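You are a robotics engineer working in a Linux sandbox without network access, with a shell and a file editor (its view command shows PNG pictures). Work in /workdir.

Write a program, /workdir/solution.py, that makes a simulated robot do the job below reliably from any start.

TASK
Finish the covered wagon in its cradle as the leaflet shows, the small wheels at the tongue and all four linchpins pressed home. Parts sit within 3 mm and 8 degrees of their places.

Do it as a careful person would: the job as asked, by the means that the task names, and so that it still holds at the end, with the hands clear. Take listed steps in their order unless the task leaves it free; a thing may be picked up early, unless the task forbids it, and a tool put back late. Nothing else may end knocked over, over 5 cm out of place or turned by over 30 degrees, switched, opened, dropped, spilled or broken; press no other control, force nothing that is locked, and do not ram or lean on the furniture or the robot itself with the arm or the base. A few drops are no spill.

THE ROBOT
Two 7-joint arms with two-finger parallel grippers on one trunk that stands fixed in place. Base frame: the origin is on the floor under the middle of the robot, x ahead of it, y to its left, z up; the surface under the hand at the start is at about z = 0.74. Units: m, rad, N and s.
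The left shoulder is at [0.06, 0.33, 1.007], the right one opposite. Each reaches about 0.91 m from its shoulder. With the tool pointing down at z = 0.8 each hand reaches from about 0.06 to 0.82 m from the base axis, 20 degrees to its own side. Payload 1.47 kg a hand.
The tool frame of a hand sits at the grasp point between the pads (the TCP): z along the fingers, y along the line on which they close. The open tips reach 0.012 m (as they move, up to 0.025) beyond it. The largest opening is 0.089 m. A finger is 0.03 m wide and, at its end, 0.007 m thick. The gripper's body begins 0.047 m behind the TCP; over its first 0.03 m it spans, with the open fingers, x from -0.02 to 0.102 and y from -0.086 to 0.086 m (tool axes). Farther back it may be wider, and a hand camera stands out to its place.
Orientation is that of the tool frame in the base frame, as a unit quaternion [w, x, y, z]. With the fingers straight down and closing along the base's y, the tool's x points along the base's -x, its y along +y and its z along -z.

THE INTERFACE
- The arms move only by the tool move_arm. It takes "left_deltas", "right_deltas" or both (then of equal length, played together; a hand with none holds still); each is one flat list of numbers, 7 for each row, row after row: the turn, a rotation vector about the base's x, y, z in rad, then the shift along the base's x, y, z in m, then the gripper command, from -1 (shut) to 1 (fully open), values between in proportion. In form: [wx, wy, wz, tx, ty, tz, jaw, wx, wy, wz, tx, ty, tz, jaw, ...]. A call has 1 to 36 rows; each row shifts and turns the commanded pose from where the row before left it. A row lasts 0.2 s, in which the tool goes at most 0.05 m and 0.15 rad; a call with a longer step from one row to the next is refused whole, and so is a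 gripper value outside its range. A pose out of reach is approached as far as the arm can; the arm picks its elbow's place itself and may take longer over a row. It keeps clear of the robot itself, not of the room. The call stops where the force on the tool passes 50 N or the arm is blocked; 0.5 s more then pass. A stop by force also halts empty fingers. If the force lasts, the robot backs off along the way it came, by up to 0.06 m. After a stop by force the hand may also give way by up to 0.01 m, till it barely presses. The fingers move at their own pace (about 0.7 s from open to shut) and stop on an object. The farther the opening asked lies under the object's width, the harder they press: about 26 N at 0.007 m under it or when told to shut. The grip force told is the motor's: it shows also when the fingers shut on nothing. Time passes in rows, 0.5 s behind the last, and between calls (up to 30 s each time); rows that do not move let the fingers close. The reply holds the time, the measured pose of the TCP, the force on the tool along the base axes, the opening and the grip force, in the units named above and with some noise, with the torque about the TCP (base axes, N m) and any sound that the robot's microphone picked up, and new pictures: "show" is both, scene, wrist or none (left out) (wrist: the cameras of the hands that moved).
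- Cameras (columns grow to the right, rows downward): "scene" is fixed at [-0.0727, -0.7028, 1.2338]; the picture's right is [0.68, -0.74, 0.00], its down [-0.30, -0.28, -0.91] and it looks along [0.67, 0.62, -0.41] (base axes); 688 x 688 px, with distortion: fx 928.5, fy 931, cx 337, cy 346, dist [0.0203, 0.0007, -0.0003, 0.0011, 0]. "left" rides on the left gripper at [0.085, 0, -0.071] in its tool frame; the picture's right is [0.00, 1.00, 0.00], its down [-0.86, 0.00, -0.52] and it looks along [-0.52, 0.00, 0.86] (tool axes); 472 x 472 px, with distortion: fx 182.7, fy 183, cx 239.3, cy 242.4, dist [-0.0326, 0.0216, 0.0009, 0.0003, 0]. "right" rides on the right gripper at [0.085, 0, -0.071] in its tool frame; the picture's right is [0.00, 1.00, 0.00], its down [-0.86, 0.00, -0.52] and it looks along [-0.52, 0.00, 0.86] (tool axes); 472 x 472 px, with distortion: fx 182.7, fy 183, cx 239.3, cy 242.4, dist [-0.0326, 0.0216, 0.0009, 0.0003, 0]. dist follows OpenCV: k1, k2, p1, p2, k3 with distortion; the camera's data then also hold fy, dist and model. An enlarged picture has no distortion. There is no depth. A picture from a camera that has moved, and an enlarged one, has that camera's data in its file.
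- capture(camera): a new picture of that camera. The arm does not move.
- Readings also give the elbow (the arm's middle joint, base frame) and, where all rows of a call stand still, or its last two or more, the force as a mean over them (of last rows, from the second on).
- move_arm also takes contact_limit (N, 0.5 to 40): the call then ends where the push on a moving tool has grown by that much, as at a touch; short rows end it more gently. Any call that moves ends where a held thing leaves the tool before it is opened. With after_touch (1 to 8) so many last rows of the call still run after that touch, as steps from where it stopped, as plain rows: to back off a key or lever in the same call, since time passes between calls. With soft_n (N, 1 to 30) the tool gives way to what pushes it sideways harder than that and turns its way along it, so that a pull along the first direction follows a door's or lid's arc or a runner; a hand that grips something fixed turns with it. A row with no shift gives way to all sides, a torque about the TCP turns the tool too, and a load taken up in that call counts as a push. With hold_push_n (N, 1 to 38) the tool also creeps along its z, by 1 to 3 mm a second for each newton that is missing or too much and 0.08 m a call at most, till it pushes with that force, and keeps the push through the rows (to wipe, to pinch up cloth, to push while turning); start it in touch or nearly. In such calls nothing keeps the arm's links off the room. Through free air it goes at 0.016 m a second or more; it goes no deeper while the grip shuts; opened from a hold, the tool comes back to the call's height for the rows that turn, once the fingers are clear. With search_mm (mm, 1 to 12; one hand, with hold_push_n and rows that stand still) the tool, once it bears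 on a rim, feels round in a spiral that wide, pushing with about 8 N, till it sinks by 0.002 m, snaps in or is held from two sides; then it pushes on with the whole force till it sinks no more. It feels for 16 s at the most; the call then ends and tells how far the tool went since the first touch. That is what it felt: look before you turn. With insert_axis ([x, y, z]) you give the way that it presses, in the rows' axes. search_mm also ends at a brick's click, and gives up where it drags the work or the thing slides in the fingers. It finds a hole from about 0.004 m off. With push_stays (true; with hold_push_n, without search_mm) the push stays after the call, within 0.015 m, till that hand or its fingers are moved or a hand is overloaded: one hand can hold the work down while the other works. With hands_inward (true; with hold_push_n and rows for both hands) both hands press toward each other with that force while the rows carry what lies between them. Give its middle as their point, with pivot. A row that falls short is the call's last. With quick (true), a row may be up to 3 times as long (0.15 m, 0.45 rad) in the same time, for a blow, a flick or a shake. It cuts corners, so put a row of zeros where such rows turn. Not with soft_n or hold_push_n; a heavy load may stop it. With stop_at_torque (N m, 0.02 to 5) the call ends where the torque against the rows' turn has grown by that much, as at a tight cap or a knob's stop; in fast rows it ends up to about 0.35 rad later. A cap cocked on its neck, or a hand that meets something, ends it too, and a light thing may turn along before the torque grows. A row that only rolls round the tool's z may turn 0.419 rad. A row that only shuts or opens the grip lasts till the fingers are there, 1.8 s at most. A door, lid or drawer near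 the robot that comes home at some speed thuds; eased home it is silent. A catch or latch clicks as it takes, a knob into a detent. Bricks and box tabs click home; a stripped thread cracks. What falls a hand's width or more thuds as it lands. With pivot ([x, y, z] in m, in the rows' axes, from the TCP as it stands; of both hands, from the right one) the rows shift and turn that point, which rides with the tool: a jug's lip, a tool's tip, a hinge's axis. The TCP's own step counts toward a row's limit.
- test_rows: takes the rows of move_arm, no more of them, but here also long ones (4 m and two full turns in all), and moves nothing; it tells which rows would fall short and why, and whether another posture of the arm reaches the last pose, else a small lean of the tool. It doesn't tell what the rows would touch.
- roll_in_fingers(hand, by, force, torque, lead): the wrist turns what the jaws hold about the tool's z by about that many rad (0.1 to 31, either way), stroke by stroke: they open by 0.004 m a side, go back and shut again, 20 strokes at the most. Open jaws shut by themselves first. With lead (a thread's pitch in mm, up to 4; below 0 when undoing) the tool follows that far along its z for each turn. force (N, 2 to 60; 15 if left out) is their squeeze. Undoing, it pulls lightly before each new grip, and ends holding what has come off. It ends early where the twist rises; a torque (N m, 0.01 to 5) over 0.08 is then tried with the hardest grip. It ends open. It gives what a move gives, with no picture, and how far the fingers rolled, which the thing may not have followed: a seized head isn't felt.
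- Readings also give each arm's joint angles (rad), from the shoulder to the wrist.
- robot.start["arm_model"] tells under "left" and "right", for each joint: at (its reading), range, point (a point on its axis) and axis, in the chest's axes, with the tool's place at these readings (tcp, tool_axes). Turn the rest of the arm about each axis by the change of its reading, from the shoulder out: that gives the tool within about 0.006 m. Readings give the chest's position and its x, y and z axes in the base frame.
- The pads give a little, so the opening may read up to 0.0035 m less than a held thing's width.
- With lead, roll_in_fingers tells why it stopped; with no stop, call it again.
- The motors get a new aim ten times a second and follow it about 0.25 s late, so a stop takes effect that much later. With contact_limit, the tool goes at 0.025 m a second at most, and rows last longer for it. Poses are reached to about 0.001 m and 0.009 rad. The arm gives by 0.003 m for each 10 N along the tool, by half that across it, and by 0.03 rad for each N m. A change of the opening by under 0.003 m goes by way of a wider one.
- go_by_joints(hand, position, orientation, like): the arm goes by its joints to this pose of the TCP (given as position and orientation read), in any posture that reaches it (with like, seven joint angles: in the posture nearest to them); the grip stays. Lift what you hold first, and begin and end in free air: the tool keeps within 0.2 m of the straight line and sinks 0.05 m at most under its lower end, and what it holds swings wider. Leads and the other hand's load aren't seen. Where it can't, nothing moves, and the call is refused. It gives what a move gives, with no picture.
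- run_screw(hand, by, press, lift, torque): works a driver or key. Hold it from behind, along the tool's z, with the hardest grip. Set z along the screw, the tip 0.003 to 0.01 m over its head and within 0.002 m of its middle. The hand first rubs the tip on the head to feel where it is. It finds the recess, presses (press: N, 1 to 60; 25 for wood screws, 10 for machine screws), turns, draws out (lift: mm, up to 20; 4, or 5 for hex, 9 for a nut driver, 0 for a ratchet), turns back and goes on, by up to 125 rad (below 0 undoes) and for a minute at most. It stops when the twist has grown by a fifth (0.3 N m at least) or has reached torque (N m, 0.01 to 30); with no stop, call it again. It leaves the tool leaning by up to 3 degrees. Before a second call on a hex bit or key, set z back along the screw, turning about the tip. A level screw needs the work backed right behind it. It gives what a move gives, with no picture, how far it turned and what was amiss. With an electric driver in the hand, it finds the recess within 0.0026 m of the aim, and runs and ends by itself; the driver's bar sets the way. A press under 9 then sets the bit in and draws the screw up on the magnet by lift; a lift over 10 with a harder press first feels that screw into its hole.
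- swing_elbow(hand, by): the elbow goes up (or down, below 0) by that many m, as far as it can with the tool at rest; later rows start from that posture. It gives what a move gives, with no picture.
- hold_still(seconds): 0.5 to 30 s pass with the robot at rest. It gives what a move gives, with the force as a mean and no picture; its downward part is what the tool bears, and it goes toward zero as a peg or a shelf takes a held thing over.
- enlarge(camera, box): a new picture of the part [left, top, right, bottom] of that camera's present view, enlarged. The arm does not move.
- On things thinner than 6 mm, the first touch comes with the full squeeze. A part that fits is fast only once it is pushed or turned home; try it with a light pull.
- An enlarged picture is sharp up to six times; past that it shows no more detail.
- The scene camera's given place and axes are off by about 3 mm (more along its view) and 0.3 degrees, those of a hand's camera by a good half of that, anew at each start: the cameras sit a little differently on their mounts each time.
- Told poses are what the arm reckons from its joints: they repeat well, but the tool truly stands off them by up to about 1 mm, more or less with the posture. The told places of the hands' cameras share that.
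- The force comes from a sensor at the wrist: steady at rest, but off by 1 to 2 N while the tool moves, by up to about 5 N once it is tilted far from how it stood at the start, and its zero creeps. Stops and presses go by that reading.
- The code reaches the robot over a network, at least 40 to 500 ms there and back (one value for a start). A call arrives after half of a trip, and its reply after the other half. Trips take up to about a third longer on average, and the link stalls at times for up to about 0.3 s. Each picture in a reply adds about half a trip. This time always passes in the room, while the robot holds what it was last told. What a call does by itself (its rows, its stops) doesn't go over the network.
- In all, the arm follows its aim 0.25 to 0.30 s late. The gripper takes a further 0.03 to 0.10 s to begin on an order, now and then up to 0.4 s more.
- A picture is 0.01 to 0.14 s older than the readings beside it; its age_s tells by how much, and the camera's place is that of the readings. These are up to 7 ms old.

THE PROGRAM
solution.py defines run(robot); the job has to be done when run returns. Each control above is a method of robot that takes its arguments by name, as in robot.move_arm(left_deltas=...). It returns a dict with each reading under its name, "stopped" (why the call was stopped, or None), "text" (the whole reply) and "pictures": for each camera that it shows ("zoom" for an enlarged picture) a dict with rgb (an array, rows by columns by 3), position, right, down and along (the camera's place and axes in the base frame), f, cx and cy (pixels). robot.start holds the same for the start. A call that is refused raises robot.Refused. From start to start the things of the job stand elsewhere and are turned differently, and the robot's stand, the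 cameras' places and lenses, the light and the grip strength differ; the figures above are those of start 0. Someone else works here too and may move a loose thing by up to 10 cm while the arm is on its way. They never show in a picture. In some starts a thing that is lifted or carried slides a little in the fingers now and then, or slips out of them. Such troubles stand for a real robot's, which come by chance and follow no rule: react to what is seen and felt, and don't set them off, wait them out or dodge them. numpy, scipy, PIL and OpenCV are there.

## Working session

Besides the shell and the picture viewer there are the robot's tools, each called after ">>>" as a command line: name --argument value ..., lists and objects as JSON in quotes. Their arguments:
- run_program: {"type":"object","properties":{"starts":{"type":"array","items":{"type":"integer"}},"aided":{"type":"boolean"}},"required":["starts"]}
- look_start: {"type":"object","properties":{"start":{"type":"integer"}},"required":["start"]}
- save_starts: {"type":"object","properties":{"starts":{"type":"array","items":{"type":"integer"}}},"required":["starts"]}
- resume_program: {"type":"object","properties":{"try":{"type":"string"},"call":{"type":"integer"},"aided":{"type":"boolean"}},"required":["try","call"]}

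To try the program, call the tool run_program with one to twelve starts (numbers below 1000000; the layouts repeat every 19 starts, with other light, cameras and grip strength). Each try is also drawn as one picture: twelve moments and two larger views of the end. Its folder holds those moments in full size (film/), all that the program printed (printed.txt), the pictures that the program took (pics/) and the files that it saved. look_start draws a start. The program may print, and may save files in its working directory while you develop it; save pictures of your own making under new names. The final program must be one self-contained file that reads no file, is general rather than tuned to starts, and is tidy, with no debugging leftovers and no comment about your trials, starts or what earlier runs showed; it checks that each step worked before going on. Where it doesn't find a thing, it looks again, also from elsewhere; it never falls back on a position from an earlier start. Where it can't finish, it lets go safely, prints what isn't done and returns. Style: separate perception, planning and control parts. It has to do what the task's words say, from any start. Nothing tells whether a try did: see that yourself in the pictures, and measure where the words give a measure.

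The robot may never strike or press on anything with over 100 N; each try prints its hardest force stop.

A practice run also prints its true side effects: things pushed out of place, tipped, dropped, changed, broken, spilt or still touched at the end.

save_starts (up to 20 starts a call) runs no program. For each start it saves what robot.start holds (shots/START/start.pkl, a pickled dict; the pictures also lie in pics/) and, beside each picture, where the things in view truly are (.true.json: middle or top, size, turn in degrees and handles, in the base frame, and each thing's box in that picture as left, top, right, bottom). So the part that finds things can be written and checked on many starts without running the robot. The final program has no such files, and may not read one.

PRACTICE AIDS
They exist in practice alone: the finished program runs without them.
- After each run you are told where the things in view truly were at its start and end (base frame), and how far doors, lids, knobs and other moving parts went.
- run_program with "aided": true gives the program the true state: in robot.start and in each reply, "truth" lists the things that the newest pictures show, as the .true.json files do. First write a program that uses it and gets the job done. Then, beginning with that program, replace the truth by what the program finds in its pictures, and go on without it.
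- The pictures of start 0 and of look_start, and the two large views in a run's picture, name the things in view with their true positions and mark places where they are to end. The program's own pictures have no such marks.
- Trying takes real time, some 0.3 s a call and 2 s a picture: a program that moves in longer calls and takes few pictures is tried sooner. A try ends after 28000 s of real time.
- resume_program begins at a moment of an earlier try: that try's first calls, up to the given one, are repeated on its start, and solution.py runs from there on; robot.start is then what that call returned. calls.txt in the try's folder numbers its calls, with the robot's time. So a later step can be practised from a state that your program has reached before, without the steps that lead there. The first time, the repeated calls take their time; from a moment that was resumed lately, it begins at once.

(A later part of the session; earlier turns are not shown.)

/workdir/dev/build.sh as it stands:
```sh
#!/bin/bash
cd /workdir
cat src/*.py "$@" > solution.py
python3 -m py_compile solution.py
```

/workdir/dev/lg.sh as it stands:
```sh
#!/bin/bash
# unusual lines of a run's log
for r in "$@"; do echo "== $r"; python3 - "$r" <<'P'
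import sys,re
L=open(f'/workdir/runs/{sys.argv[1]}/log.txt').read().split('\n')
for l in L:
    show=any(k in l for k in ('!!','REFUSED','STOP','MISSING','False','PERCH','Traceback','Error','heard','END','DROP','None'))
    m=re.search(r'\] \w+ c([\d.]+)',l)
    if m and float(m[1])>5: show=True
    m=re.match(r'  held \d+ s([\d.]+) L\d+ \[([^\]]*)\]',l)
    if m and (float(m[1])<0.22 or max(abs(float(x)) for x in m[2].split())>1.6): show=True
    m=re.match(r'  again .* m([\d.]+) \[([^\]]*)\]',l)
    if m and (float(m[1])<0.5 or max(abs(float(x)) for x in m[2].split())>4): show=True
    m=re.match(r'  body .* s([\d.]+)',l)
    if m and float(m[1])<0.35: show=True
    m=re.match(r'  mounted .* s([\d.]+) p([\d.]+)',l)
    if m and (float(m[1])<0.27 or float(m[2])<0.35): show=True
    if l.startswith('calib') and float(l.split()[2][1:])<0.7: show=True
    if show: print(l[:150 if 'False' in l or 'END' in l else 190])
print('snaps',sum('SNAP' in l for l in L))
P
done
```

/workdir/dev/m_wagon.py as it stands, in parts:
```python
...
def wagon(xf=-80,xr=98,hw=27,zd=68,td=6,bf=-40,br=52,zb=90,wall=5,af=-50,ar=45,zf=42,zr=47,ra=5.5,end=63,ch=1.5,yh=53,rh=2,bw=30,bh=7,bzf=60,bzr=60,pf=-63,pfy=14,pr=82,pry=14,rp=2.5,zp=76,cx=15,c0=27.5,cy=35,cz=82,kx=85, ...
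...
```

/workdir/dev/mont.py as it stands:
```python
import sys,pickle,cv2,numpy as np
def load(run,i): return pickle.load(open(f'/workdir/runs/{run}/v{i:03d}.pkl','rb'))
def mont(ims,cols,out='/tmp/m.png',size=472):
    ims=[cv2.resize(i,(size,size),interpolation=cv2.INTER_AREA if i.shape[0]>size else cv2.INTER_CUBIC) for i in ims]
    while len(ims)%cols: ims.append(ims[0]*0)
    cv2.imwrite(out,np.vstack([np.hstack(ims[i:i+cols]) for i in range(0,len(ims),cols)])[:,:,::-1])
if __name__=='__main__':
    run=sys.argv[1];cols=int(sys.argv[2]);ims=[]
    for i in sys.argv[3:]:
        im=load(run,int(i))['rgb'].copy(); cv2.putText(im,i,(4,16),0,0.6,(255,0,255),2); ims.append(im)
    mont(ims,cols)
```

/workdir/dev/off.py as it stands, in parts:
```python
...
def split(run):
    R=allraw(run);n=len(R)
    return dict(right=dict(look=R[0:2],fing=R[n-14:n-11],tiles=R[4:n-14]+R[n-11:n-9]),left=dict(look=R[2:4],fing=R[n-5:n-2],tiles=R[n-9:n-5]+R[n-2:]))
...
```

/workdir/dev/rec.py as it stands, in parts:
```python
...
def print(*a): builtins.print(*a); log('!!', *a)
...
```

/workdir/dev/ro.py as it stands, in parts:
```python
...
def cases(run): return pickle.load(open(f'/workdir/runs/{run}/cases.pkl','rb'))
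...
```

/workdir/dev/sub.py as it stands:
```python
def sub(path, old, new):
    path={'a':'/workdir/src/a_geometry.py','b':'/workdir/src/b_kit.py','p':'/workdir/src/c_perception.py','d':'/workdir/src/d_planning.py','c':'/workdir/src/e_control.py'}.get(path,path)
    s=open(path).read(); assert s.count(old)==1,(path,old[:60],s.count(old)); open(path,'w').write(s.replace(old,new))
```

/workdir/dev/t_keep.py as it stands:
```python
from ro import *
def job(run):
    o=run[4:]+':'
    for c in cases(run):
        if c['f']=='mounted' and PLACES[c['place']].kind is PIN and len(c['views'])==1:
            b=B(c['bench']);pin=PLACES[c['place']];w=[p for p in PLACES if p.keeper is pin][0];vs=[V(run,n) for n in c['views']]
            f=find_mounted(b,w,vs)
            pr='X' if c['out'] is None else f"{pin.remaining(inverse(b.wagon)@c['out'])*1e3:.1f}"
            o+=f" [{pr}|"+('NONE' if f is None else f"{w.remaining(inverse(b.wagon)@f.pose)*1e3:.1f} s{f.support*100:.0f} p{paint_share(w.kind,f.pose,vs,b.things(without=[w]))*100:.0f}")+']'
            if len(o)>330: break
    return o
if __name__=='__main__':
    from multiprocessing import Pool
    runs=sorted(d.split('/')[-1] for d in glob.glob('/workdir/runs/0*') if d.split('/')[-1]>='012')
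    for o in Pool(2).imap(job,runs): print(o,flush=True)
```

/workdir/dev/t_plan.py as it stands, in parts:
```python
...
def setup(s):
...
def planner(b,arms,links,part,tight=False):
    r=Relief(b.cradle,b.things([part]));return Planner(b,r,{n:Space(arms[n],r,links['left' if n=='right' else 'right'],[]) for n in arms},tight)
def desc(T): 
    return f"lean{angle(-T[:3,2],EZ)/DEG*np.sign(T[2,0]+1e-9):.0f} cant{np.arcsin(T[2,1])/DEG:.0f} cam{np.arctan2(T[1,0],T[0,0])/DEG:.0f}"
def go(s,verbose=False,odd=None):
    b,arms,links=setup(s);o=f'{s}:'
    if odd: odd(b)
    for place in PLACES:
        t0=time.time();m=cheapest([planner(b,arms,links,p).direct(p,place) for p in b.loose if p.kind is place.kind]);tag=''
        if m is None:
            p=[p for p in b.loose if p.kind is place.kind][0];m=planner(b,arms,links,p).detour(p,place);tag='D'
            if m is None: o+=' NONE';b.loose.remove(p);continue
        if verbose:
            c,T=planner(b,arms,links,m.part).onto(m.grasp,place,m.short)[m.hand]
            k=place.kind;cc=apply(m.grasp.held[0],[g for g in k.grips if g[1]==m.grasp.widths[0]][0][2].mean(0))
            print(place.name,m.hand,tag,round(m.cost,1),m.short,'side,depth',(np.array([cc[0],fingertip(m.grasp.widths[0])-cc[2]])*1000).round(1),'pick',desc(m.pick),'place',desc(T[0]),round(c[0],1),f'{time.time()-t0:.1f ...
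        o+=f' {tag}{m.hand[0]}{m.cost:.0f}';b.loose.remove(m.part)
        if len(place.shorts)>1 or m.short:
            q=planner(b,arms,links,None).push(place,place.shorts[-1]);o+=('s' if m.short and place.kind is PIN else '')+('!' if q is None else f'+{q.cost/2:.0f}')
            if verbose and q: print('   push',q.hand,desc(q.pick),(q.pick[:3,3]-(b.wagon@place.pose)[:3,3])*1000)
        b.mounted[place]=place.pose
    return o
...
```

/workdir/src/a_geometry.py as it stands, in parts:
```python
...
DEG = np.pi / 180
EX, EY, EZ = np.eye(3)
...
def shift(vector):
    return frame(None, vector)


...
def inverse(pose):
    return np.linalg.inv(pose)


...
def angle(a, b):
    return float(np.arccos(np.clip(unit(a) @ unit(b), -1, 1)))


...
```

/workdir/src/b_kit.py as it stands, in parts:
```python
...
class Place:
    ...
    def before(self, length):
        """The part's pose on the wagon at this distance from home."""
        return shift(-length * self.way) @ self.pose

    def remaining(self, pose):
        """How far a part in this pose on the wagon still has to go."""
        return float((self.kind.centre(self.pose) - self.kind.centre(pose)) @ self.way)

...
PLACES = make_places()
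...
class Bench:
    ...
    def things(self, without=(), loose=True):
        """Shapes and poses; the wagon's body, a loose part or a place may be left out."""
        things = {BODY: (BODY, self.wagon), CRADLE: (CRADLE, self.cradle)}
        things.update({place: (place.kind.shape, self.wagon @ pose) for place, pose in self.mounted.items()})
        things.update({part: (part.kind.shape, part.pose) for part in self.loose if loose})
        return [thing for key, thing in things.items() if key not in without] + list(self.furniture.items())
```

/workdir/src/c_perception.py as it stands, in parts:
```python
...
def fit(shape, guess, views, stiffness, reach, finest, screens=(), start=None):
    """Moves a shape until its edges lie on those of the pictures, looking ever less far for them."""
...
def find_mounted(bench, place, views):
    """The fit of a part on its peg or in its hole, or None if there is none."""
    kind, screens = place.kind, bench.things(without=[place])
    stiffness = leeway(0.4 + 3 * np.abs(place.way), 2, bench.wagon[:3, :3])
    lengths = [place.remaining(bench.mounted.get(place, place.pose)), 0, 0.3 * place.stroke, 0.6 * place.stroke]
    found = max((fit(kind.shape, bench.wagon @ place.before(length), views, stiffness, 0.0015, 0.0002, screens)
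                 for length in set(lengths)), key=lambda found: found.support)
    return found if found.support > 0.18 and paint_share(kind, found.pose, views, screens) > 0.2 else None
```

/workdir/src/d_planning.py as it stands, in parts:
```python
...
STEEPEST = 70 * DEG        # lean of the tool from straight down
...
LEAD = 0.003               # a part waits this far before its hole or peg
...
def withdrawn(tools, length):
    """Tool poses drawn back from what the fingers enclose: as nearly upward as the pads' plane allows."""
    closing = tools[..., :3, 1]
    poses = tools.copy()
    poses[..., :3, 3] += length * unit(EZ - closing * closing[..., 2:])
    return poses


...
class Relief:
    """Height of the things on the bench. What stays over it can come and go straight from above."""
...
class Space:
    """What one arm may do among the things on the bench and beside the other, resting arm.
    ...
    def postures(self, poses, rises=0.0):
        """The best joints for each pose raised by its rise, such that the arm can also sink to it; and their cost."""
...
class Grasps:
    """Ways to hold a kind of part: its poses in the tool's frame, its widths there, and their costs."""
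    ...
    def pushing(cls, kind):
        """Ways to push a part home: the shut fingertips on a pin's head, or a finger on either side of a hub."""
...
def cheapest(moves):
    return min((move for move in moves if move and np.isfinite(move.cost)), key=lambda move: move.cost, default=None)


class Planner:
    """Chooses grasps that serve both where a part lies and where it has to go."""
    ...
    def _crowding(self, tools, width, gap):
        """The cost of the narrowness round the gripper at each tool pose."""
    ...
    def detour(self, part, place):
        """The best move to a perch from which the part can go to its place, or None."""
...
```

```bash
cd /workdir; ls runs/013_start32 | grep -v '^v[0-9]' ; python3 - <<'E'
import json,glob
f=sorted(glob.glob('/workdir/shots/0/pics/*.true.json'))[:1] or sorted(glob.glob('/workdir/shots/*/pics/*.true.json'))[:1]
print(f)
d=json.load(open(f[0]));print(json.dumps(d)[:2500])
E
```

```text
calls.txt
cases.pkl
film
film.png
log.txt
pics
printed.txt
solution.py
['/workdir/shots/0/pics/000_left.true.json']
{"time_s": 0.0, "things": [{"name": "small wagon wheel", "centre": [0.51, 0.147, 0.772], "size": [0.045, 0.045, 0.014], "yaw": 2.0, "tilt": 90, "foot_top_z": [0.749, 0.794], "box": [225, 233, 231, 251]}, {"name": "large wagon wheel", "centre": [0.6, 0.148, 0.777], "size": [0.055, 0.055, 0.014], "yaw": -180.0, "tilt": 90, "foot_top_z": [0.749, 0.804], "box": [226, 260, 232, 281]}, {"name": "water barrel", "centre": [0.587, 0.063, 0.754], "size": [0.023, 0.023, 0.028], "yaw": -171.0, "tilt": 0, "foot_top_z": [0.74, 0.768], "box": [195, 256, 204, 268]}, {"name": "wagon seat", "centre": [0.391, 0.085, 0.758], "size": [0.05, 0.025, 0.036], "yaw": 42.0, "tilt": 0, "foot_top_z": [0.74, 0.776], "box": [189, 183, 212, 207]},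 {"name": "small wagon wheel", "centre": [0.482, -0.21, 0.772], "size": [0.045, 0.045, 0.014], "yaw": -2.0, "tilt": 90, "foot_top_z": [0.749, 0.794], "box": [78, 224, 95, 242]}, {"name": "large wagon wheel", "centre": [0.572, -0.21, 0.777], "size": [0.055, 0.055, 0.014], "yaw": -180.0, "tilt": 90, "foot_top_z": [0.749, 0.804], "box": [91, 252, 109, 272]}, {"name": "water barrel", "centre": [0.427, -0.171, 0.754], "size": [0.023, 0.023, 0.028], "yaw": 66.0, "tilt": 0, "foot_top_z": [0.74, 0.768], "box": [91, 204, 107, 216]}, {"name": "wagon hood", "centre": [0.375, -0.275, 0.77], "size": [0.054, 0.092, 0.06], "yaw": 95.0, "tilt": 0, "foot_top_z": [0.74, 0.8], "box": [-3, 164, 69, 214]}, {"name": "linchpin", "centre": [0.507, 0.186, 0.762], "size": [0.012, 0.012, 0.027], "yaw": -128.0, "tilt": 0, "foot_top_z": [0.749, 0.776], "box": [241, 237, 246, 244]}, {"name": "linchpin", "centre": [0.557, 0.275, 0.755], "size": [0.012, 0.012, 0.027], "yaw": -12.0, "tilt": 90, "foot_top_z": [0.748, 0.762], "box": [269, 251, 279, 256]}, {"name": "linchpin", "centre": [0.482, -0.289, 0.762], "size": [0.012, 0.012, 0.027], "yaw": 135.0, "tilt": 0, "foot_top_z": [0.749, 0.776], "box": [52, 228, 64, 235]}, {"name": "linchpin", "centre": [0.632, -0.363, 0.753], "size": [0.012, 0.012, 0.027], "yaw": 52.0, "tilt": 0, "foot_top_z": [0.74, 0.767], "box": [57, 270, 67, 277]}, {"name": "wagon body", "centre": [0.539, -0.035, 0.803], "size": [0.126, 0.218, 0.054], "yaw": -90.0, "tilt": 0, "foot_top_z": [0.776, 0.83], "box": [130, 216, 186, 291]}, {"name": "wagon cradle", "centre": [0.55, -0.035, 0.781], "size": [0.13, 0.17, 0.082], "yaw": -90.0, "tilt": 0, "foot_top_z": [0.74, 0.822], "box": [133, 222, 191, 273]}, {"name": "hood and wheel board", "centre": [0.53, -0.28, 0.
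```

View /workdir/start0/pics/000_scene.png

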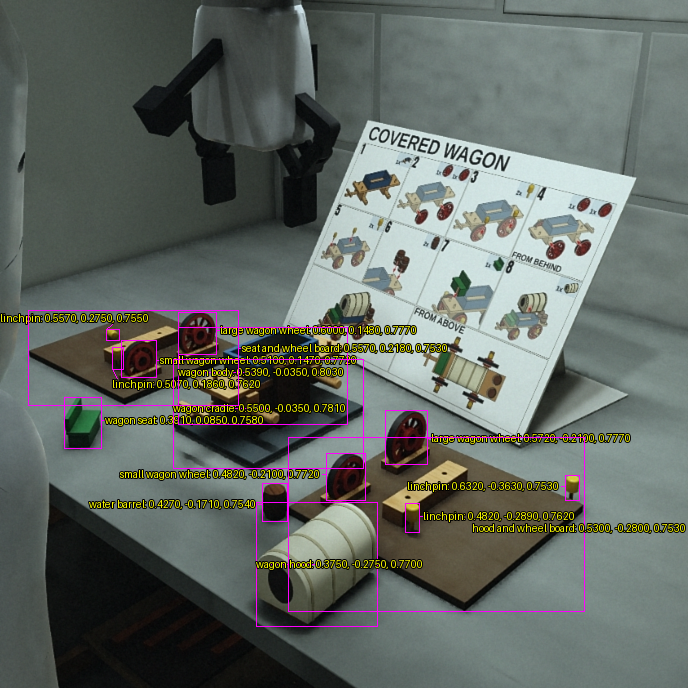

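```bash
cd /workdir/dev; export OMP_NUM_THREADS=1 OPENBLAS_NUM_THREADS=1; python3 - <<'E'
from ro import *
runs=sorted(d.split('/')[-1] for d in glob.glob('/workdir/runs/0*') if d.split('/')[-1]>='012')
S=collections.defaultdict(list)
for run in runs:
    last={}
    for c in cases(run):
        if c['f']=='mounted' and c['out'] is not None:
            p=PLACES[c['place']];r=p.remaining(inverse(c['bench']['wagon'])@c['out'])*1e3
            S[p.kind.name.split()[-1],len(c['views'])>1].append(r)
            if len(c['views'])>1: last[p]=r
    print(run,' '.join(f'{last.get(p,np.nan):.1f}' for p in PLACES))
for k,v in sorted(S.items()):
    v=np.array(v);v=v[v<6];print(k,len(v),np.percentile(v,[0,5,50,90,95,100]))
E
cat > t_push7.py <<'E'
from t_plan import *
b,arms,links=setup(7)
for p in PLACES[:8]: b.mounted[p]=p.pose
b.loose=[]
place=PLACES[5]
r=Relief(b.cradle,b.things([place]));pl=Planner(b,r,{n:Space(arms[n],r,links['left' if n=='right' else 'right'],[]) for n in arms},False)
g=Grasps.pushing(place.kind)
pose=b.wagon@place.pose
entry=-b.wagon[:3,:3]@place.way*(0.003+LEAD)
for k in range(len(g.held)):
    for tw in place.kind.twins:
        T=pose@tw@inverse(g.held[k])
        if angle(-T[:3,2],EZ)<STEEPEST and abs(np.arcsin(T[2,1]))<25*DEG:
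            w=g.widths[k];c=[s.postures(T[None],0.06)[1][0].round(1) for s in pl.spaces.values()]
            if np.isfinite(c).any(): print(k,w,desc(T),pl._crowding(T[None],w,0),pl._crowding(withdrawn(T[None],0.02),w,0),pl._crowding(shift(entry)@T[None],w,0),c)
E
python3 t_push7.py
```

```text
012_start9 0.4 1.3 0.6 0.1 1.3 0.0 -1.8 -0.8 -0.9 -1.1 -0.7 -0.6
013_start19 2.7 1.3 -0.3 -0.5 1.7 1.8 0.1 -1.3 -0.7 -0.7 -0.1 -0.2
013_start31 2.4 0.8 -1.1 -1.6 0.9 1.7 -0.8 -1.6 -0.9 -1.1 -0.7 -0.5
013_start32 2.7 1.9 -0.4 0.0 1.7 2.1 -0.2 -0.7 -0.5 -0.7 -0.1 -0.2
014_start22 2.6 1.5 -0.6 -0.6 1.0 1.0 -1.0 -0.3 -0.3 -0.2 -0.2 -0.1
014_start23 2.3 2.1 -0.6 -0.5 1.5 1.2 -1.0 -1.4 -0.1 -0.1 nan nan
014_start26 2.1 2.4 -0.7 -0.4 2.4 1.1 -0.6 -0.4 0.1 -0.3 -0.2 -0.1
015_start25 2.6 1.4 -0.0 -0.3 1.7 1.2 -0.5 -1.0 -0.1 -0.3 -0.1 0.0
015_start27 1.6 1.1 -0.5 -1.2 1.3 0.9 -0.8 -0.5 -0.5 -0.4 -0.1 -0.1
015_start42 1.8 1.4 -1.1 -0.3 2.5 0.8 0.4 -0.7 -0.3 -0.7 0.2 -0.1
016_start10 2.2 2.0 -0.6 -1.7 0.9 0.2 -1.7 -2.4 -1.6 -1.3 -0.9 -0.5
016_start11 1.6 1.2 -0.3 -0.2 1.5 0.7 -0.3 -0.6 -0.2 -0.4 nan nan
016_start17 1.5 0.8 -0.2 -0.6 2.1 0.5 -0.6 -1.0 -0.1 nan nan nan
017_start1 2.6 2.3 -0.5 -0.8 2.1 1.6 -0.8 -1.4 -0.5 -0.6 -0.0 -0.2
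017_start16 2.0 1.4 -0.7 -1.0 1.9 0.6 -0.6 -1.2 -0.7 -0.5 -0.2 -0.4
017_start2 -0.1 -0.2 nan nan nan nan nan nan nan nan nan nan
('barrel', False) 29 [-4.14 -0.7   0.16  0.57  0.73  0.76]
('barrel', True) 78 [-1.64 -0.96 -0.25 -0.05 -0.    0.05]
('hood', False) 12 [-1.9  -1.72 -0.01  0.36  0.39  0.42]
('hood', True) 12 [-0.57 -0.55 -0.15 -0.06 -0.02  0.03]
('linchpin', False) 93 [-0.67 -0.51  0.28  3.74  3.95  4.93]
('linchpin', True) 184 [-2.39 -1.54 -0.58 -0.19 -0.01  0.62]
('seat', False) 13 [-1.21 -1.19 -0.8  -0.18  0.19  0.61]
('seat', True) 16 [-0.86 -0.76 -0.15 -0.04  0.03  0.2 ]
('wheel', False) 62 [-0.46 -0.37 -0.09  0.53  0.65  0.79]
('wheel', True) 197 [-0.17  0.21  1.4   2.3   2.5   2.73]
0 0.016 lean15 cant15 cam90 [inf] [inf] [inf] [np.float64(0.4), np.float64(inf)]
0 0.016 lean15 cant-15 cam-90 [inf] [inf] [inf] [np.float64(0.8), np.float64(1.6)]
1 0.019 lean15 cant15 cam90 [inf] [inf] [inf] [np.float64(0.4), np.float64(inf)]
1 0.019 lean15 cant-15 cam-90 [3.] [inf] [inf] [np.float64(0.8), np.float64(1.6)]
2 0.016 lean21 cant15 cam94 [inf] [inf] [inf] [np.float64(0.1), np.float64(inf)]
2 0.016 lean21 cant-15 cam-94 [inf] [inf] [inf] [np.float64(inf), np.float64(0.6)]
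3 0.019 lean21 cant15 cam94 [inf] [inf] [inf] [np.float64(0.1), np.float64(inf)]
3 0.019 lean21 cant-15 cam-94 [3.] [inf] [inf] [np.float64(inf), np.float64(0.6)]
4 0.016 lean30 cant-0 cam90 [inf] [inf] [inf] [np.float64(0.9), np.float64(inf)]
4 0.016 lean33 cant15 cam98 [inf] [inf] [inf] [np.float64(0.0), np.float64(inf)]
4 0.016 lean33 cant-15 cam-98 [inf] [inf] [inf] [np.float64(inf), np.float64(0.3)]
5 0.019 lean30 cant-0 cam90 [inf] [inf] [inf] [np.float64(0.9), np.float64(inf)]
5 0.019 lean33 cant15 cam98 [inf] [inf] [inf] [np.float64(0.0), np.float64(inf)]
5 0.019 lean33 cant-15 cam-98 [inf] [inf] [3.] [np.float64(inf), np.float64(0.3)]
6 0.016 lean15 cant-15 cam-90 [inf] [inf] [inf] [np.float64(0.4), np.float64(inf)]
6 0.016 lean15 cant15 cam90 [inf] [inf] [inf] [np.float64(0.8), np.float64(1.6)]
7 0.019 lean15 cant-15 cam-90 [inf] [inf] [inf] [np.float64(0.4), np.float64(inf)]
7 0.019 lean15 cant15 cam90 [3.] [inf] [inf] [np.float64(0.8), np.float64(1.6)]
8 0.016 lean-21 cant-15 cam-86 [inf] [inf] [inf] [np.float64(0.1), np.float64(inf)]
8 0.016 lean-21 cant15 cam86 [inf] [inf] [inf] [np.float64(inf), np.float64(0.6)]
9 0.019 lean-21 cant-15 cam-86 [inf] [inf] [inf] [np.float64(0.1), np.float64(inf)]
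9 0.019 lean-21 cant15 cam86 [3.] [inf] [inf] [np.float64(inf), np.float64(0.6)]
10 0.016 lean-30 cant0 cam-90 [inf] [inf] [inf] [np.float64(0.9), np.float64(inf)]
10 0.016 lean-33 cant-15 cam-82 [inf] [inf] [inf] [np.float64(0.0), np.float64(inf)]
10 0.016 lean-33 cant15 cam82 [inf] [inf] [inf] [np.float64(inf), np.float64(0.3)]
11 0.019 lean-30 cant0 cam-90 [inf] [inf] [inf] [np.float64(0.9), np.float64(inf)]
11 0.019 lean-33 cant-15 cam-82 [inf] [inf] [inf] [np.float64(0.0), np.float64(inf)]
11 0.019 lean-33 cant15 cam82 [inf] [inf] [3.] [np.float64(inf), np.float64(0.3)]
```

```bash
cd /workdir/dev; export OMP_NUM_THREADS=1 OPENBLAS_NUM_THREADS=1; python3 - <<'E'
from sub import sub
sub('p','''    lengths = [place.remaining(bench.mounted.get(place, place.pose)), 0, 0.3 * place.stroke, 0.6 * place.stroke]
    found = max((fit(kind.shape, bench.wagon @ place.before(length), views, stiffness, 0.0015, 0.0002, screens)
                 for length in set(lengths)), key=lambda found: found.support)
''','''    lengths = {place.remaining(bench.mounted.get(place, place.pose)), *np.arange(0, 0.65 * place.stroke, 0.004)}
    found = max((fit(kind.shape, bench.wagon @ place.before(length), views, stiffness, 0.0015, 0.0002, screens)
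                 for length in lengths), key=lambda found: found.support)
''')
sub('t_plan.py','''        if m is None:
            p=[p for p in b.loose if p.kind is place.kind][0];m=planner(b,arms,links,p).detour(p,place);tag='D'
            if m is None: o+=' NONE';b.loose.remove(p);continue
''','''        if m is None or m.cost>8:
            ps=[p for p in b.loose if p.kind is place.kind];d=cheapest([planner(b,arms,links,p).detour(p,place) for p in ps]);old=m
            m=cheapest([m,d]);tag=('D' if m is d else f'(d{d.cost:.0f})' if d else '(-)')+(f'[{old.cost:.0f}]' if old and m is d else '')
            if m is None: o+=' NONE';b.loose.remove(ps[0]);continue
''')
E
timeout 100 python3 t_keep.py | tail -1 | cut -c1-400; timeout 470 python3 t_plan.py
```

```text
start2: [0.6|0.4 s42 p45] [4.9|5.5 s51 p64] [4.9|4.8 s45 p63] [3.9|4.5 s45 p64] [3.7|4.4 s45 p62] [4.0|4.6 s46 p63] [4.0|5.0 s49 p63] [3.9|4.7 s50 p63] [4.0|4.7 s44 p61] [3.8|4.6 s46 p61] [3.9|5.0 s46 p62] [3.7|4.6 s43 p61] [3.7|4.8 s49 p62] [3.5|4.9 s46 p62] [3.3|4.9 s47 p63] [3.1|5.0 s42 p60] [3.3|5.0 s51 p62] [3.2|4.9 s45 p63]
0: r0+3 r0+3 r3+0 r3+0 r0+3 l1+3 r3+0 (d15)l10+0 r0+2 r1+2 r0! r1+2
1: r0+3 r0+3 r3+0 r3+0 r0+3 r0+3 l3+0 r5+0 r0+2 r1+2 l1! r0+2
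3: r0+3 r0+3 r3+0 r3+0 r1+3 r0+3 r3+0 l3+0 r0+2 l1+2 r0! Dr10+3
4: r0+3 r0+3 r3+0 r3+0 r0+3 r0+3 r3+0 r4+0 r0+2 r0+2 r5! r2+3
5: r0+3 r0+3 r3+0 r3+0 r1+3 r0+3 r3+0 r3+0 r1+2 l1+2 r0! r0+2
6: r0+3 r0+3 r3+0 r3+0 r0+3 l1+3 l3+0 Dl16+0 r0+2 l1+2 l1! r0+2
7: r0+3 r2+4 r3+0 r4+0 l1+3 l4+8 r3+0 (d20)r9s+1 r1+2 D[8]l8+3 l1! r1+2
8: r0+3 r1+3 r3+0 r3+0 l1+3 l2+4 l3+0 l6+0 r1+2 l3+2 r0! r1+2
9: r0+3 r0+3 r3+0 r3+0 r1+3 r0+3 r3+0 r3+0 r0+2 r0+2 l1! r0+3
10: r0+3 r0+3 r3+0 r3+0 r1+3 l1+3 l3+0 (d15)l11+0 r0+2 l1+2 l1! r0+2
11: r0+3 r0+3 r3+0 r3+0 r0+3 r0+3 l3+0 Dr18+0 r0+2 r1+2 r0! r0+3
12: r0+3 r0+3 r3+0 r3+0 r0+3 l1+3 l3+0 r4+0 r0+2 Dl13+2 l1! r0+2
13: r0+3 r0+3 r3+0 r3+0 r0+3 r0+3 r4+0 Dr23+0 r0+2 r1+2 l1! r0+2
16: r0+3 r0+3 r3+0 r3+0 r0+3 r0+3 r3+0 l4+0 r0+2 r0+2 r0! r0+2
17: r0+3 r0+3 r3+0 l3+0 r0+3 l1+3 r3+0 r4+0 r0+2 r1+2 r0! r0+2
```

```bash
cd /workdir/dev; ./build.sh dev/rec.py; grep -c "_DROPS" ../solution.py
```

```text
0
```

>>> run_program --starts '[2,14,15,18]'

```text
start 2: the program ran to its end; ended at 859 s after 610 calls; force stops 0; side effects: none; picture: runs/018_start2/film.png
truly, at the start (base frame, m): small wagon wheel middle [0.387, 0.205, 0.772], turned -6.0 degrees; large wagon wheel middle [0.476, 0.194, 0.777], turned 172.0 degrees; water barrel middle [0.44, 0.314, 0.763], turned -116.0 degrees; wagon seat middle [0.34, 0.114, 0.758], turned 177.0 degrees; small wagon wheel middle [0.397, -0.178, 0.772], turned -3.0 degrees; large wagon wheel middle [0.487, -0.18, 0.777], turned 179.0 degrees; water barrel middle [0.335, -0.118, 0.754], turned 34.0 degrees; wagon hood middle [0.282, -0.291, 0.77], turned -148.0 degrees; linchpin middle [0.317, 0.209, 0.753], turned 123.0 degrees; linchpin middle [0.444, 0.229, 0.762],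 turned -63.0 degrees; linchpin middle [0.315, -0.203, 0.753], turned -110.0 degrees; linchpin middle [0.466, -0.205, 0.762], turned -178.0 degrees; wagon body middle [0.439, 0.015, 0.803], turned -90.0 degrees; seat and wheel board middle [0.443, 0.268, 0.753], turned -97.0 degrees; wagon cradle middle [0.45, 0.015, 0.781], turned -90.0 degrees; hood and wheel board middle [0.443, -0.249, 0.753], turned -91.0 degrees
truly, at the end (base frame, m): small wagon wheel middle [0.4, 0.054, 0.784], turned -180.0 degrees; large wagon wheel middle [0.495, -0.025, 0.789], turned 0.0 degrees; water barrel middle [0.533, 0.028, 0.822], turned -10.0 degrees; wagon seat middle [0.387, 0.015, 0.826], turned -90.0 degrees; small wagon wheel middle [0.401, -0.025, 0.784], turned 0.0 degrees; large wagon wheel middle [0.496, 0.054, 0.789], turned 0.0 degrees; water barrel middle [0.532, 0.0, 0.822], turned -84.0 degrees; wagon hood middle [0.457, 0.015, 0.851], turned -90.0 degrees; linchpin middle [0.495, 0.068, 0.795], turned 4.0 degrees; linchpin middle [0.496, -0.039, 0.795], turned -78.0 degrees; linchpin middle [0.401, -0.039, 0.79], turned -156.0 degrees; linchpin middle [0.4, 0.068, 0.79], turned 149.0 degrees

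start 14: the program ran to its end; ended at 869 s after 573 calls; force stops 0; side effects: none; picture: runs/018_start14/film.png
truly, at the start (base frame, m): small wagon wheel middle [0.543, 0.085, 0.772], turned -1.0 degrees; large wagon wheel middle [0.633, 0.081, 0.777], turned 177.0 degrees; water barrel middle [0.732, 0.335, 0.754], turned -113.0 degrees; wagon seat middle [0.524, 0.32, 0.758], turned 72.0 degrees; small wagon wheel middle [0.532, -0.26, 0.772], turned -2.0 degrees; large wagon wheel middle [0.622, -0.26, 0.777], turned -180.0 degrees; water barrel middle [0.414, -0.126, 0.754], turned 16.0 degrees; wagon hood middle [0.573, -0.498, 0.77], turned -133.0 degrees; linchpin middle [0.493, 0.124, 0.753], turned 21.0 degrees; linchpin middle [0.652, 0.183, 0.762], turned -167.0 degrees; linchpin middle [0.578, -0.369, 0.762], turned 111.0 degrees; linchpin middle [0.673, -0.357, 0.762], turned -169.0 degrees; wagon body middle [0.589, -0.085, 0.803], turned -90.0 degrees; wagon cradle middle [0.6, -0.085, 0.781], turned -90.0 degrees; seat and wheel board middle [0.595, 0.153, 0.753], turned -93.0 degrees
truly, at the end (base frame, m): small wagon wheel middle [0.549, -0.046, 0.784], turned -180.0 degrees; large wagon wheel middle [0.645, -0.046, 0.789], turned 0.0 degrees; water barrel middle [0.682, -0.071, 0.822], turned 142.0 degrees; wagon seat middle [0.536, -0.085, 0.826], turned -91.0 degrees; small wagon wheel middle [0.55, -0.126, 0.784], turned 0.0 degrees; large wagon wheel middle [0.645, -0.126, 0.789], turned 0.0 degrees; water barrel middle [0.682, -0.099, 0.822], turned 93.0 degrees; wagon hood middle [0.606, -0.085, 0.851], turned -90.0 degrees; linchpin middle [0.645, -0.032, 0.795], turned -85.0 degrees; linchpin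 middle [0.55, -0.032, 0.79], turned 166.0 degrees; linchpin middle [0.645, -0.139, 0.795], turned 80.0 degrees; linchpin middle [0.55, -0.139, 0.79], turned 176.0 degrees
truly, parts that move: mitre gauge head turns from 0 (shut) to 60 (open) degrees: -0 at the start, -0 to -0 on the way, -0 at the end

start 15: the program ran to its end; ended at 783 s after 604 calls; force stops 0; side effects: none; picture: runs/018_start15/film.png
truly, at the start (base frame, m): small wagon wheel middle [0.539, 0.147, 0.772], turned 3.0 degrees; large wagon wheel middle [0.629, 0.15, 0.777], turned -179.0 degrees; water barrel middle [0.561, 0.289, 0.763], turned -168.0 degrees; wagon seat middle [0.492, 0.187, 0.767], turned -163.0 degrees; small wagon wheel middle [0.54, -0.204, 0.772], turned 0.0 degrees; large wagon wheel middle [0.63, -0.201, 0.777], turned -178.0 degrees; water barrel middle [0.413, -0.097, 0.754], turned 140.0 degrees; wagon hood middle [0.436, -0.306, 0.77], turned 80.0 degrees; linchpin middle [0.578, 0.24, 0.762], turned 8.0 degrees; linchpin middle [0.705, 0.161, 0.753], turned -89.0 degrees; linchpin middle [0.497, -0.223, 0.762], turned 103.0 degrees; linchpin middle [0.64, -0.281, 0.762], turned -38.0 degrees; wagon body middle [0.589, -0.035, 0.803], turned -90.0 degrees; seat and wheel board middle [0.584, 0.218, 0.753], turned -88.0 degrees; wagon cradle middle [0.6, -0.035, 0.781], turned -90.0 degrees; hood and wheel board middle [0.59, -0.272, 0.753], turned -88.0 degrees
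truly, at the end (base frame, m): small wagon wheel middle [0.55, -0.076, 0.784], turned 180.0 degrees; large wagon wheel middle [0.645, 0.004, 0.789], turned 179.0 degrees; water barrel middle [0.683, -0.021, 0.822], turned 13.0 degrees; wagon seat middle [0.537, -0.035, 0.826], turned -90.0 degrees; small wagon wheel middle [0.55, 0.005, 0.784], turned 0.0 degrees; large wagon wheel middle [0.645, -0.074, 0.789], turned 180.0 degrees; water barrel middle [0.683, -0.049, 0.822], turned 111.0 degrees; wagon hood middle [0.607, -0.035, 0.851], turned 90.0 degrees; linchpin middle [0.55, 0.018, 0.79], turned 81.0 degrees; linchpin middle [0.645, 0.018, 0.795], turned -89.0 degrees; linchpin middle [0.55, -0.089, 0.79], turned 102.0 degrees; linchpin middle [0.645, -0.089, 0.795], turned -69.0 degrees

start 18: the program ran to its end; ended at 940 s after 639 calls; force stops 0; side effects: none; picture: runs/018_start18/film.png
truly, at the start (base frame, m): small wagon wheel middle [0.498, 0.105, 0.772], turned 0.0 degrees; large wagon wheel middle [0.588, 0.103, 0.777], turned 178.0 degrees; water barrel middle [0.359, 0.175, 0.754], turned 93.0 degrees; wagon seat middle [0.676, 0.373, 0.758], turned 60.0 degrees; small wagon wheel middle [0.494, -0.248, 0.772], turned -5.0 degrees; large wagon wheel middle [0.584, -0.253, 0.777], turned 177.0 degrees; water barrel middle [0.376, -0.361, 0.754], turned -132.0 degrees; wagon hood middle [0.372, -0.206, 0.77], turned 56.0 degrees; linchpin middle [0.454, 0.124, 0.762], turned -173.0 degrees; linchpin middle [0.52, 0.188, 0.762], turned -169.0 degrees; linchpin middle [0.474, -0.342, 0.762], turned 22.0 degrees; linchpin middle [0.639, -0.316, 0.753], turned -73.0 degrees; wagon body middle [0.539, -0.035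, 0.803], turned -90.0 degrees; wagon cradle middle [0.55, -0.035, 0.781], turned -90.0 degrees; hood and wheel board middle [0.538, -0.321, 0.753], turned -93.0 degrees; seat and wheel board middle [0.547, 0.174, 0.753], turned -91.0 degrees
truly, at the end (base frame, m): small wagon wheel middle [0.5, -0.075, 0.784], turned 180.0 degrees; large wagon wheel middle [0.595, 0.004, 0.789], turned 0.0 degrees; water barrel middle [0.631, -0.05, 0.822], turned -136.0 degrees; wagon seat middle [0.486, -0.035, 0.826], turned -90.0 degrees; small wagon wheel middle [0.5, 0.004, 0.784], turned 180.0 degrees; large wagon wheel middle [0.595, -0.075, 0.789], turned 0.0 degrees; water barrel middle [0.631, -0.022, 0.822], turned -165.0 degrees; wagon hood middle [0.556, -0.035, 0.851], turned 90.0 degrees; linchpin middle [0.5, -0.089, 0.79], turned 156.0 degrees; linchpin middle [0.5, 0.018, 0.79], turned -155.0 degrees; linchpin middle [0.595, -0.089, 0.795], turned 36.0 degrees; linchpin middle [0.595, 0.018, 0.795], turned 78.0 degrees
left barrel: the barrel is not where it was seen
```

```bash
cd /workdir/dev; ./lg.sh 018_start2 018_start14 018_start15 018_start18 | cut -c1-190
```

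```text
== 018_start2
  held 30 s0.55 L622 [ 0.6  0.0 -6.5][-0.0 -0.3  0.1]
 9.5:-0.2/0.2a0.5 8.6:-0.1/0.5a0.5 7.3:0.1/0.6a0.5 6.9:0.7/0.4a0.3 6.5:2.7/0.4a0.7 False lean-8 cant0 cam0 off [-0.2 -0.4  6.5]
 9.4:-0.3/0.3a0.3 9.5:-0.3/0.4a0.8 8.3:-0.2/0.5a0.3 7.0:-0.1/0.5a0.1 6.5:0.7/0.5a0.1 6.4:4.1/0.8a0.3 6.4:3.8/0.7a0.3 6.4:2.4/1.3a0.4 6.3:4.4/0.4a0.1 F
END 610 1145 cpu 107 {'go_by_joints': [54.0, 178.0, 224.0], 'move_arm': [440.0, 702.0, 635.0], 'enlarge': [116.0, 132.0, 0.0]}
snaps 4
== 018_start14
  again [87, 88] m0.41 [-1.1 -0.0  1.8][-1.9 12.8  0.8] low0.0 tw13
  held 89 s0.44 L233 [1.5 0.0 1.8][-1.2 12.6 -0.0]
END 573 1124 cpu 108 {'go_by_joints': [45.0, 159.0, 216.0], 'move_arm': [416.0, 696.0, 653.0], 'enlarge': [112.0, 133.0, 0.0]}
snaps 4
== 018_start15
 19.8:-0.3/0.1a0.5 18.7:-0.2/0.1a0.6 17.7:-0.3/0.1a0.6 16.8:0.6/0.3a0.4 16.7:2.5/0.7a0.1 16.6:3.3/0.9a0.5 16.6:3.4/1.3a0.7 16.6:3.5/0.9a0.9 16.6:3.3/0
END 604 1045 cpu 107 {'go_by_joints': [53.0, 175.0, 224.0], 'move_arm': [437.0, 622.0, 559.0], 'enlarge': [114.0, 114.0, 0.0]}
snaps 4
== 018_start18
  again [80, 81] m0.00 None
!! left barrel: the barrel is not where it was seen
  again [102, 103] m0.44 [ 1.1 -0.5  0.0][ 0.0 -0.0  0.5] low0.0 tw1
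  held 125 s0.38 L983 [-1.3  0.0 16.5][0.1 0.4 0.1]
  body [130, 131, 132, 133] s0.33 L3353 [0.4 0.9 0.3][ 0.1 -0.2 -0.2] #638
  mounted right front wheel 130 s0.26 p0.64 L748 [-0.2  1.8 -0.2][1.6 0.3 2.1]
END 639 1211 cpu 132 {'go_by_joints': [67.0, 227.0, 304.0], 'move_arm': [438.0, 680.0, 636.0], 'enlarge': [134.0, 148.0, 0.0]}
snaps 4
```

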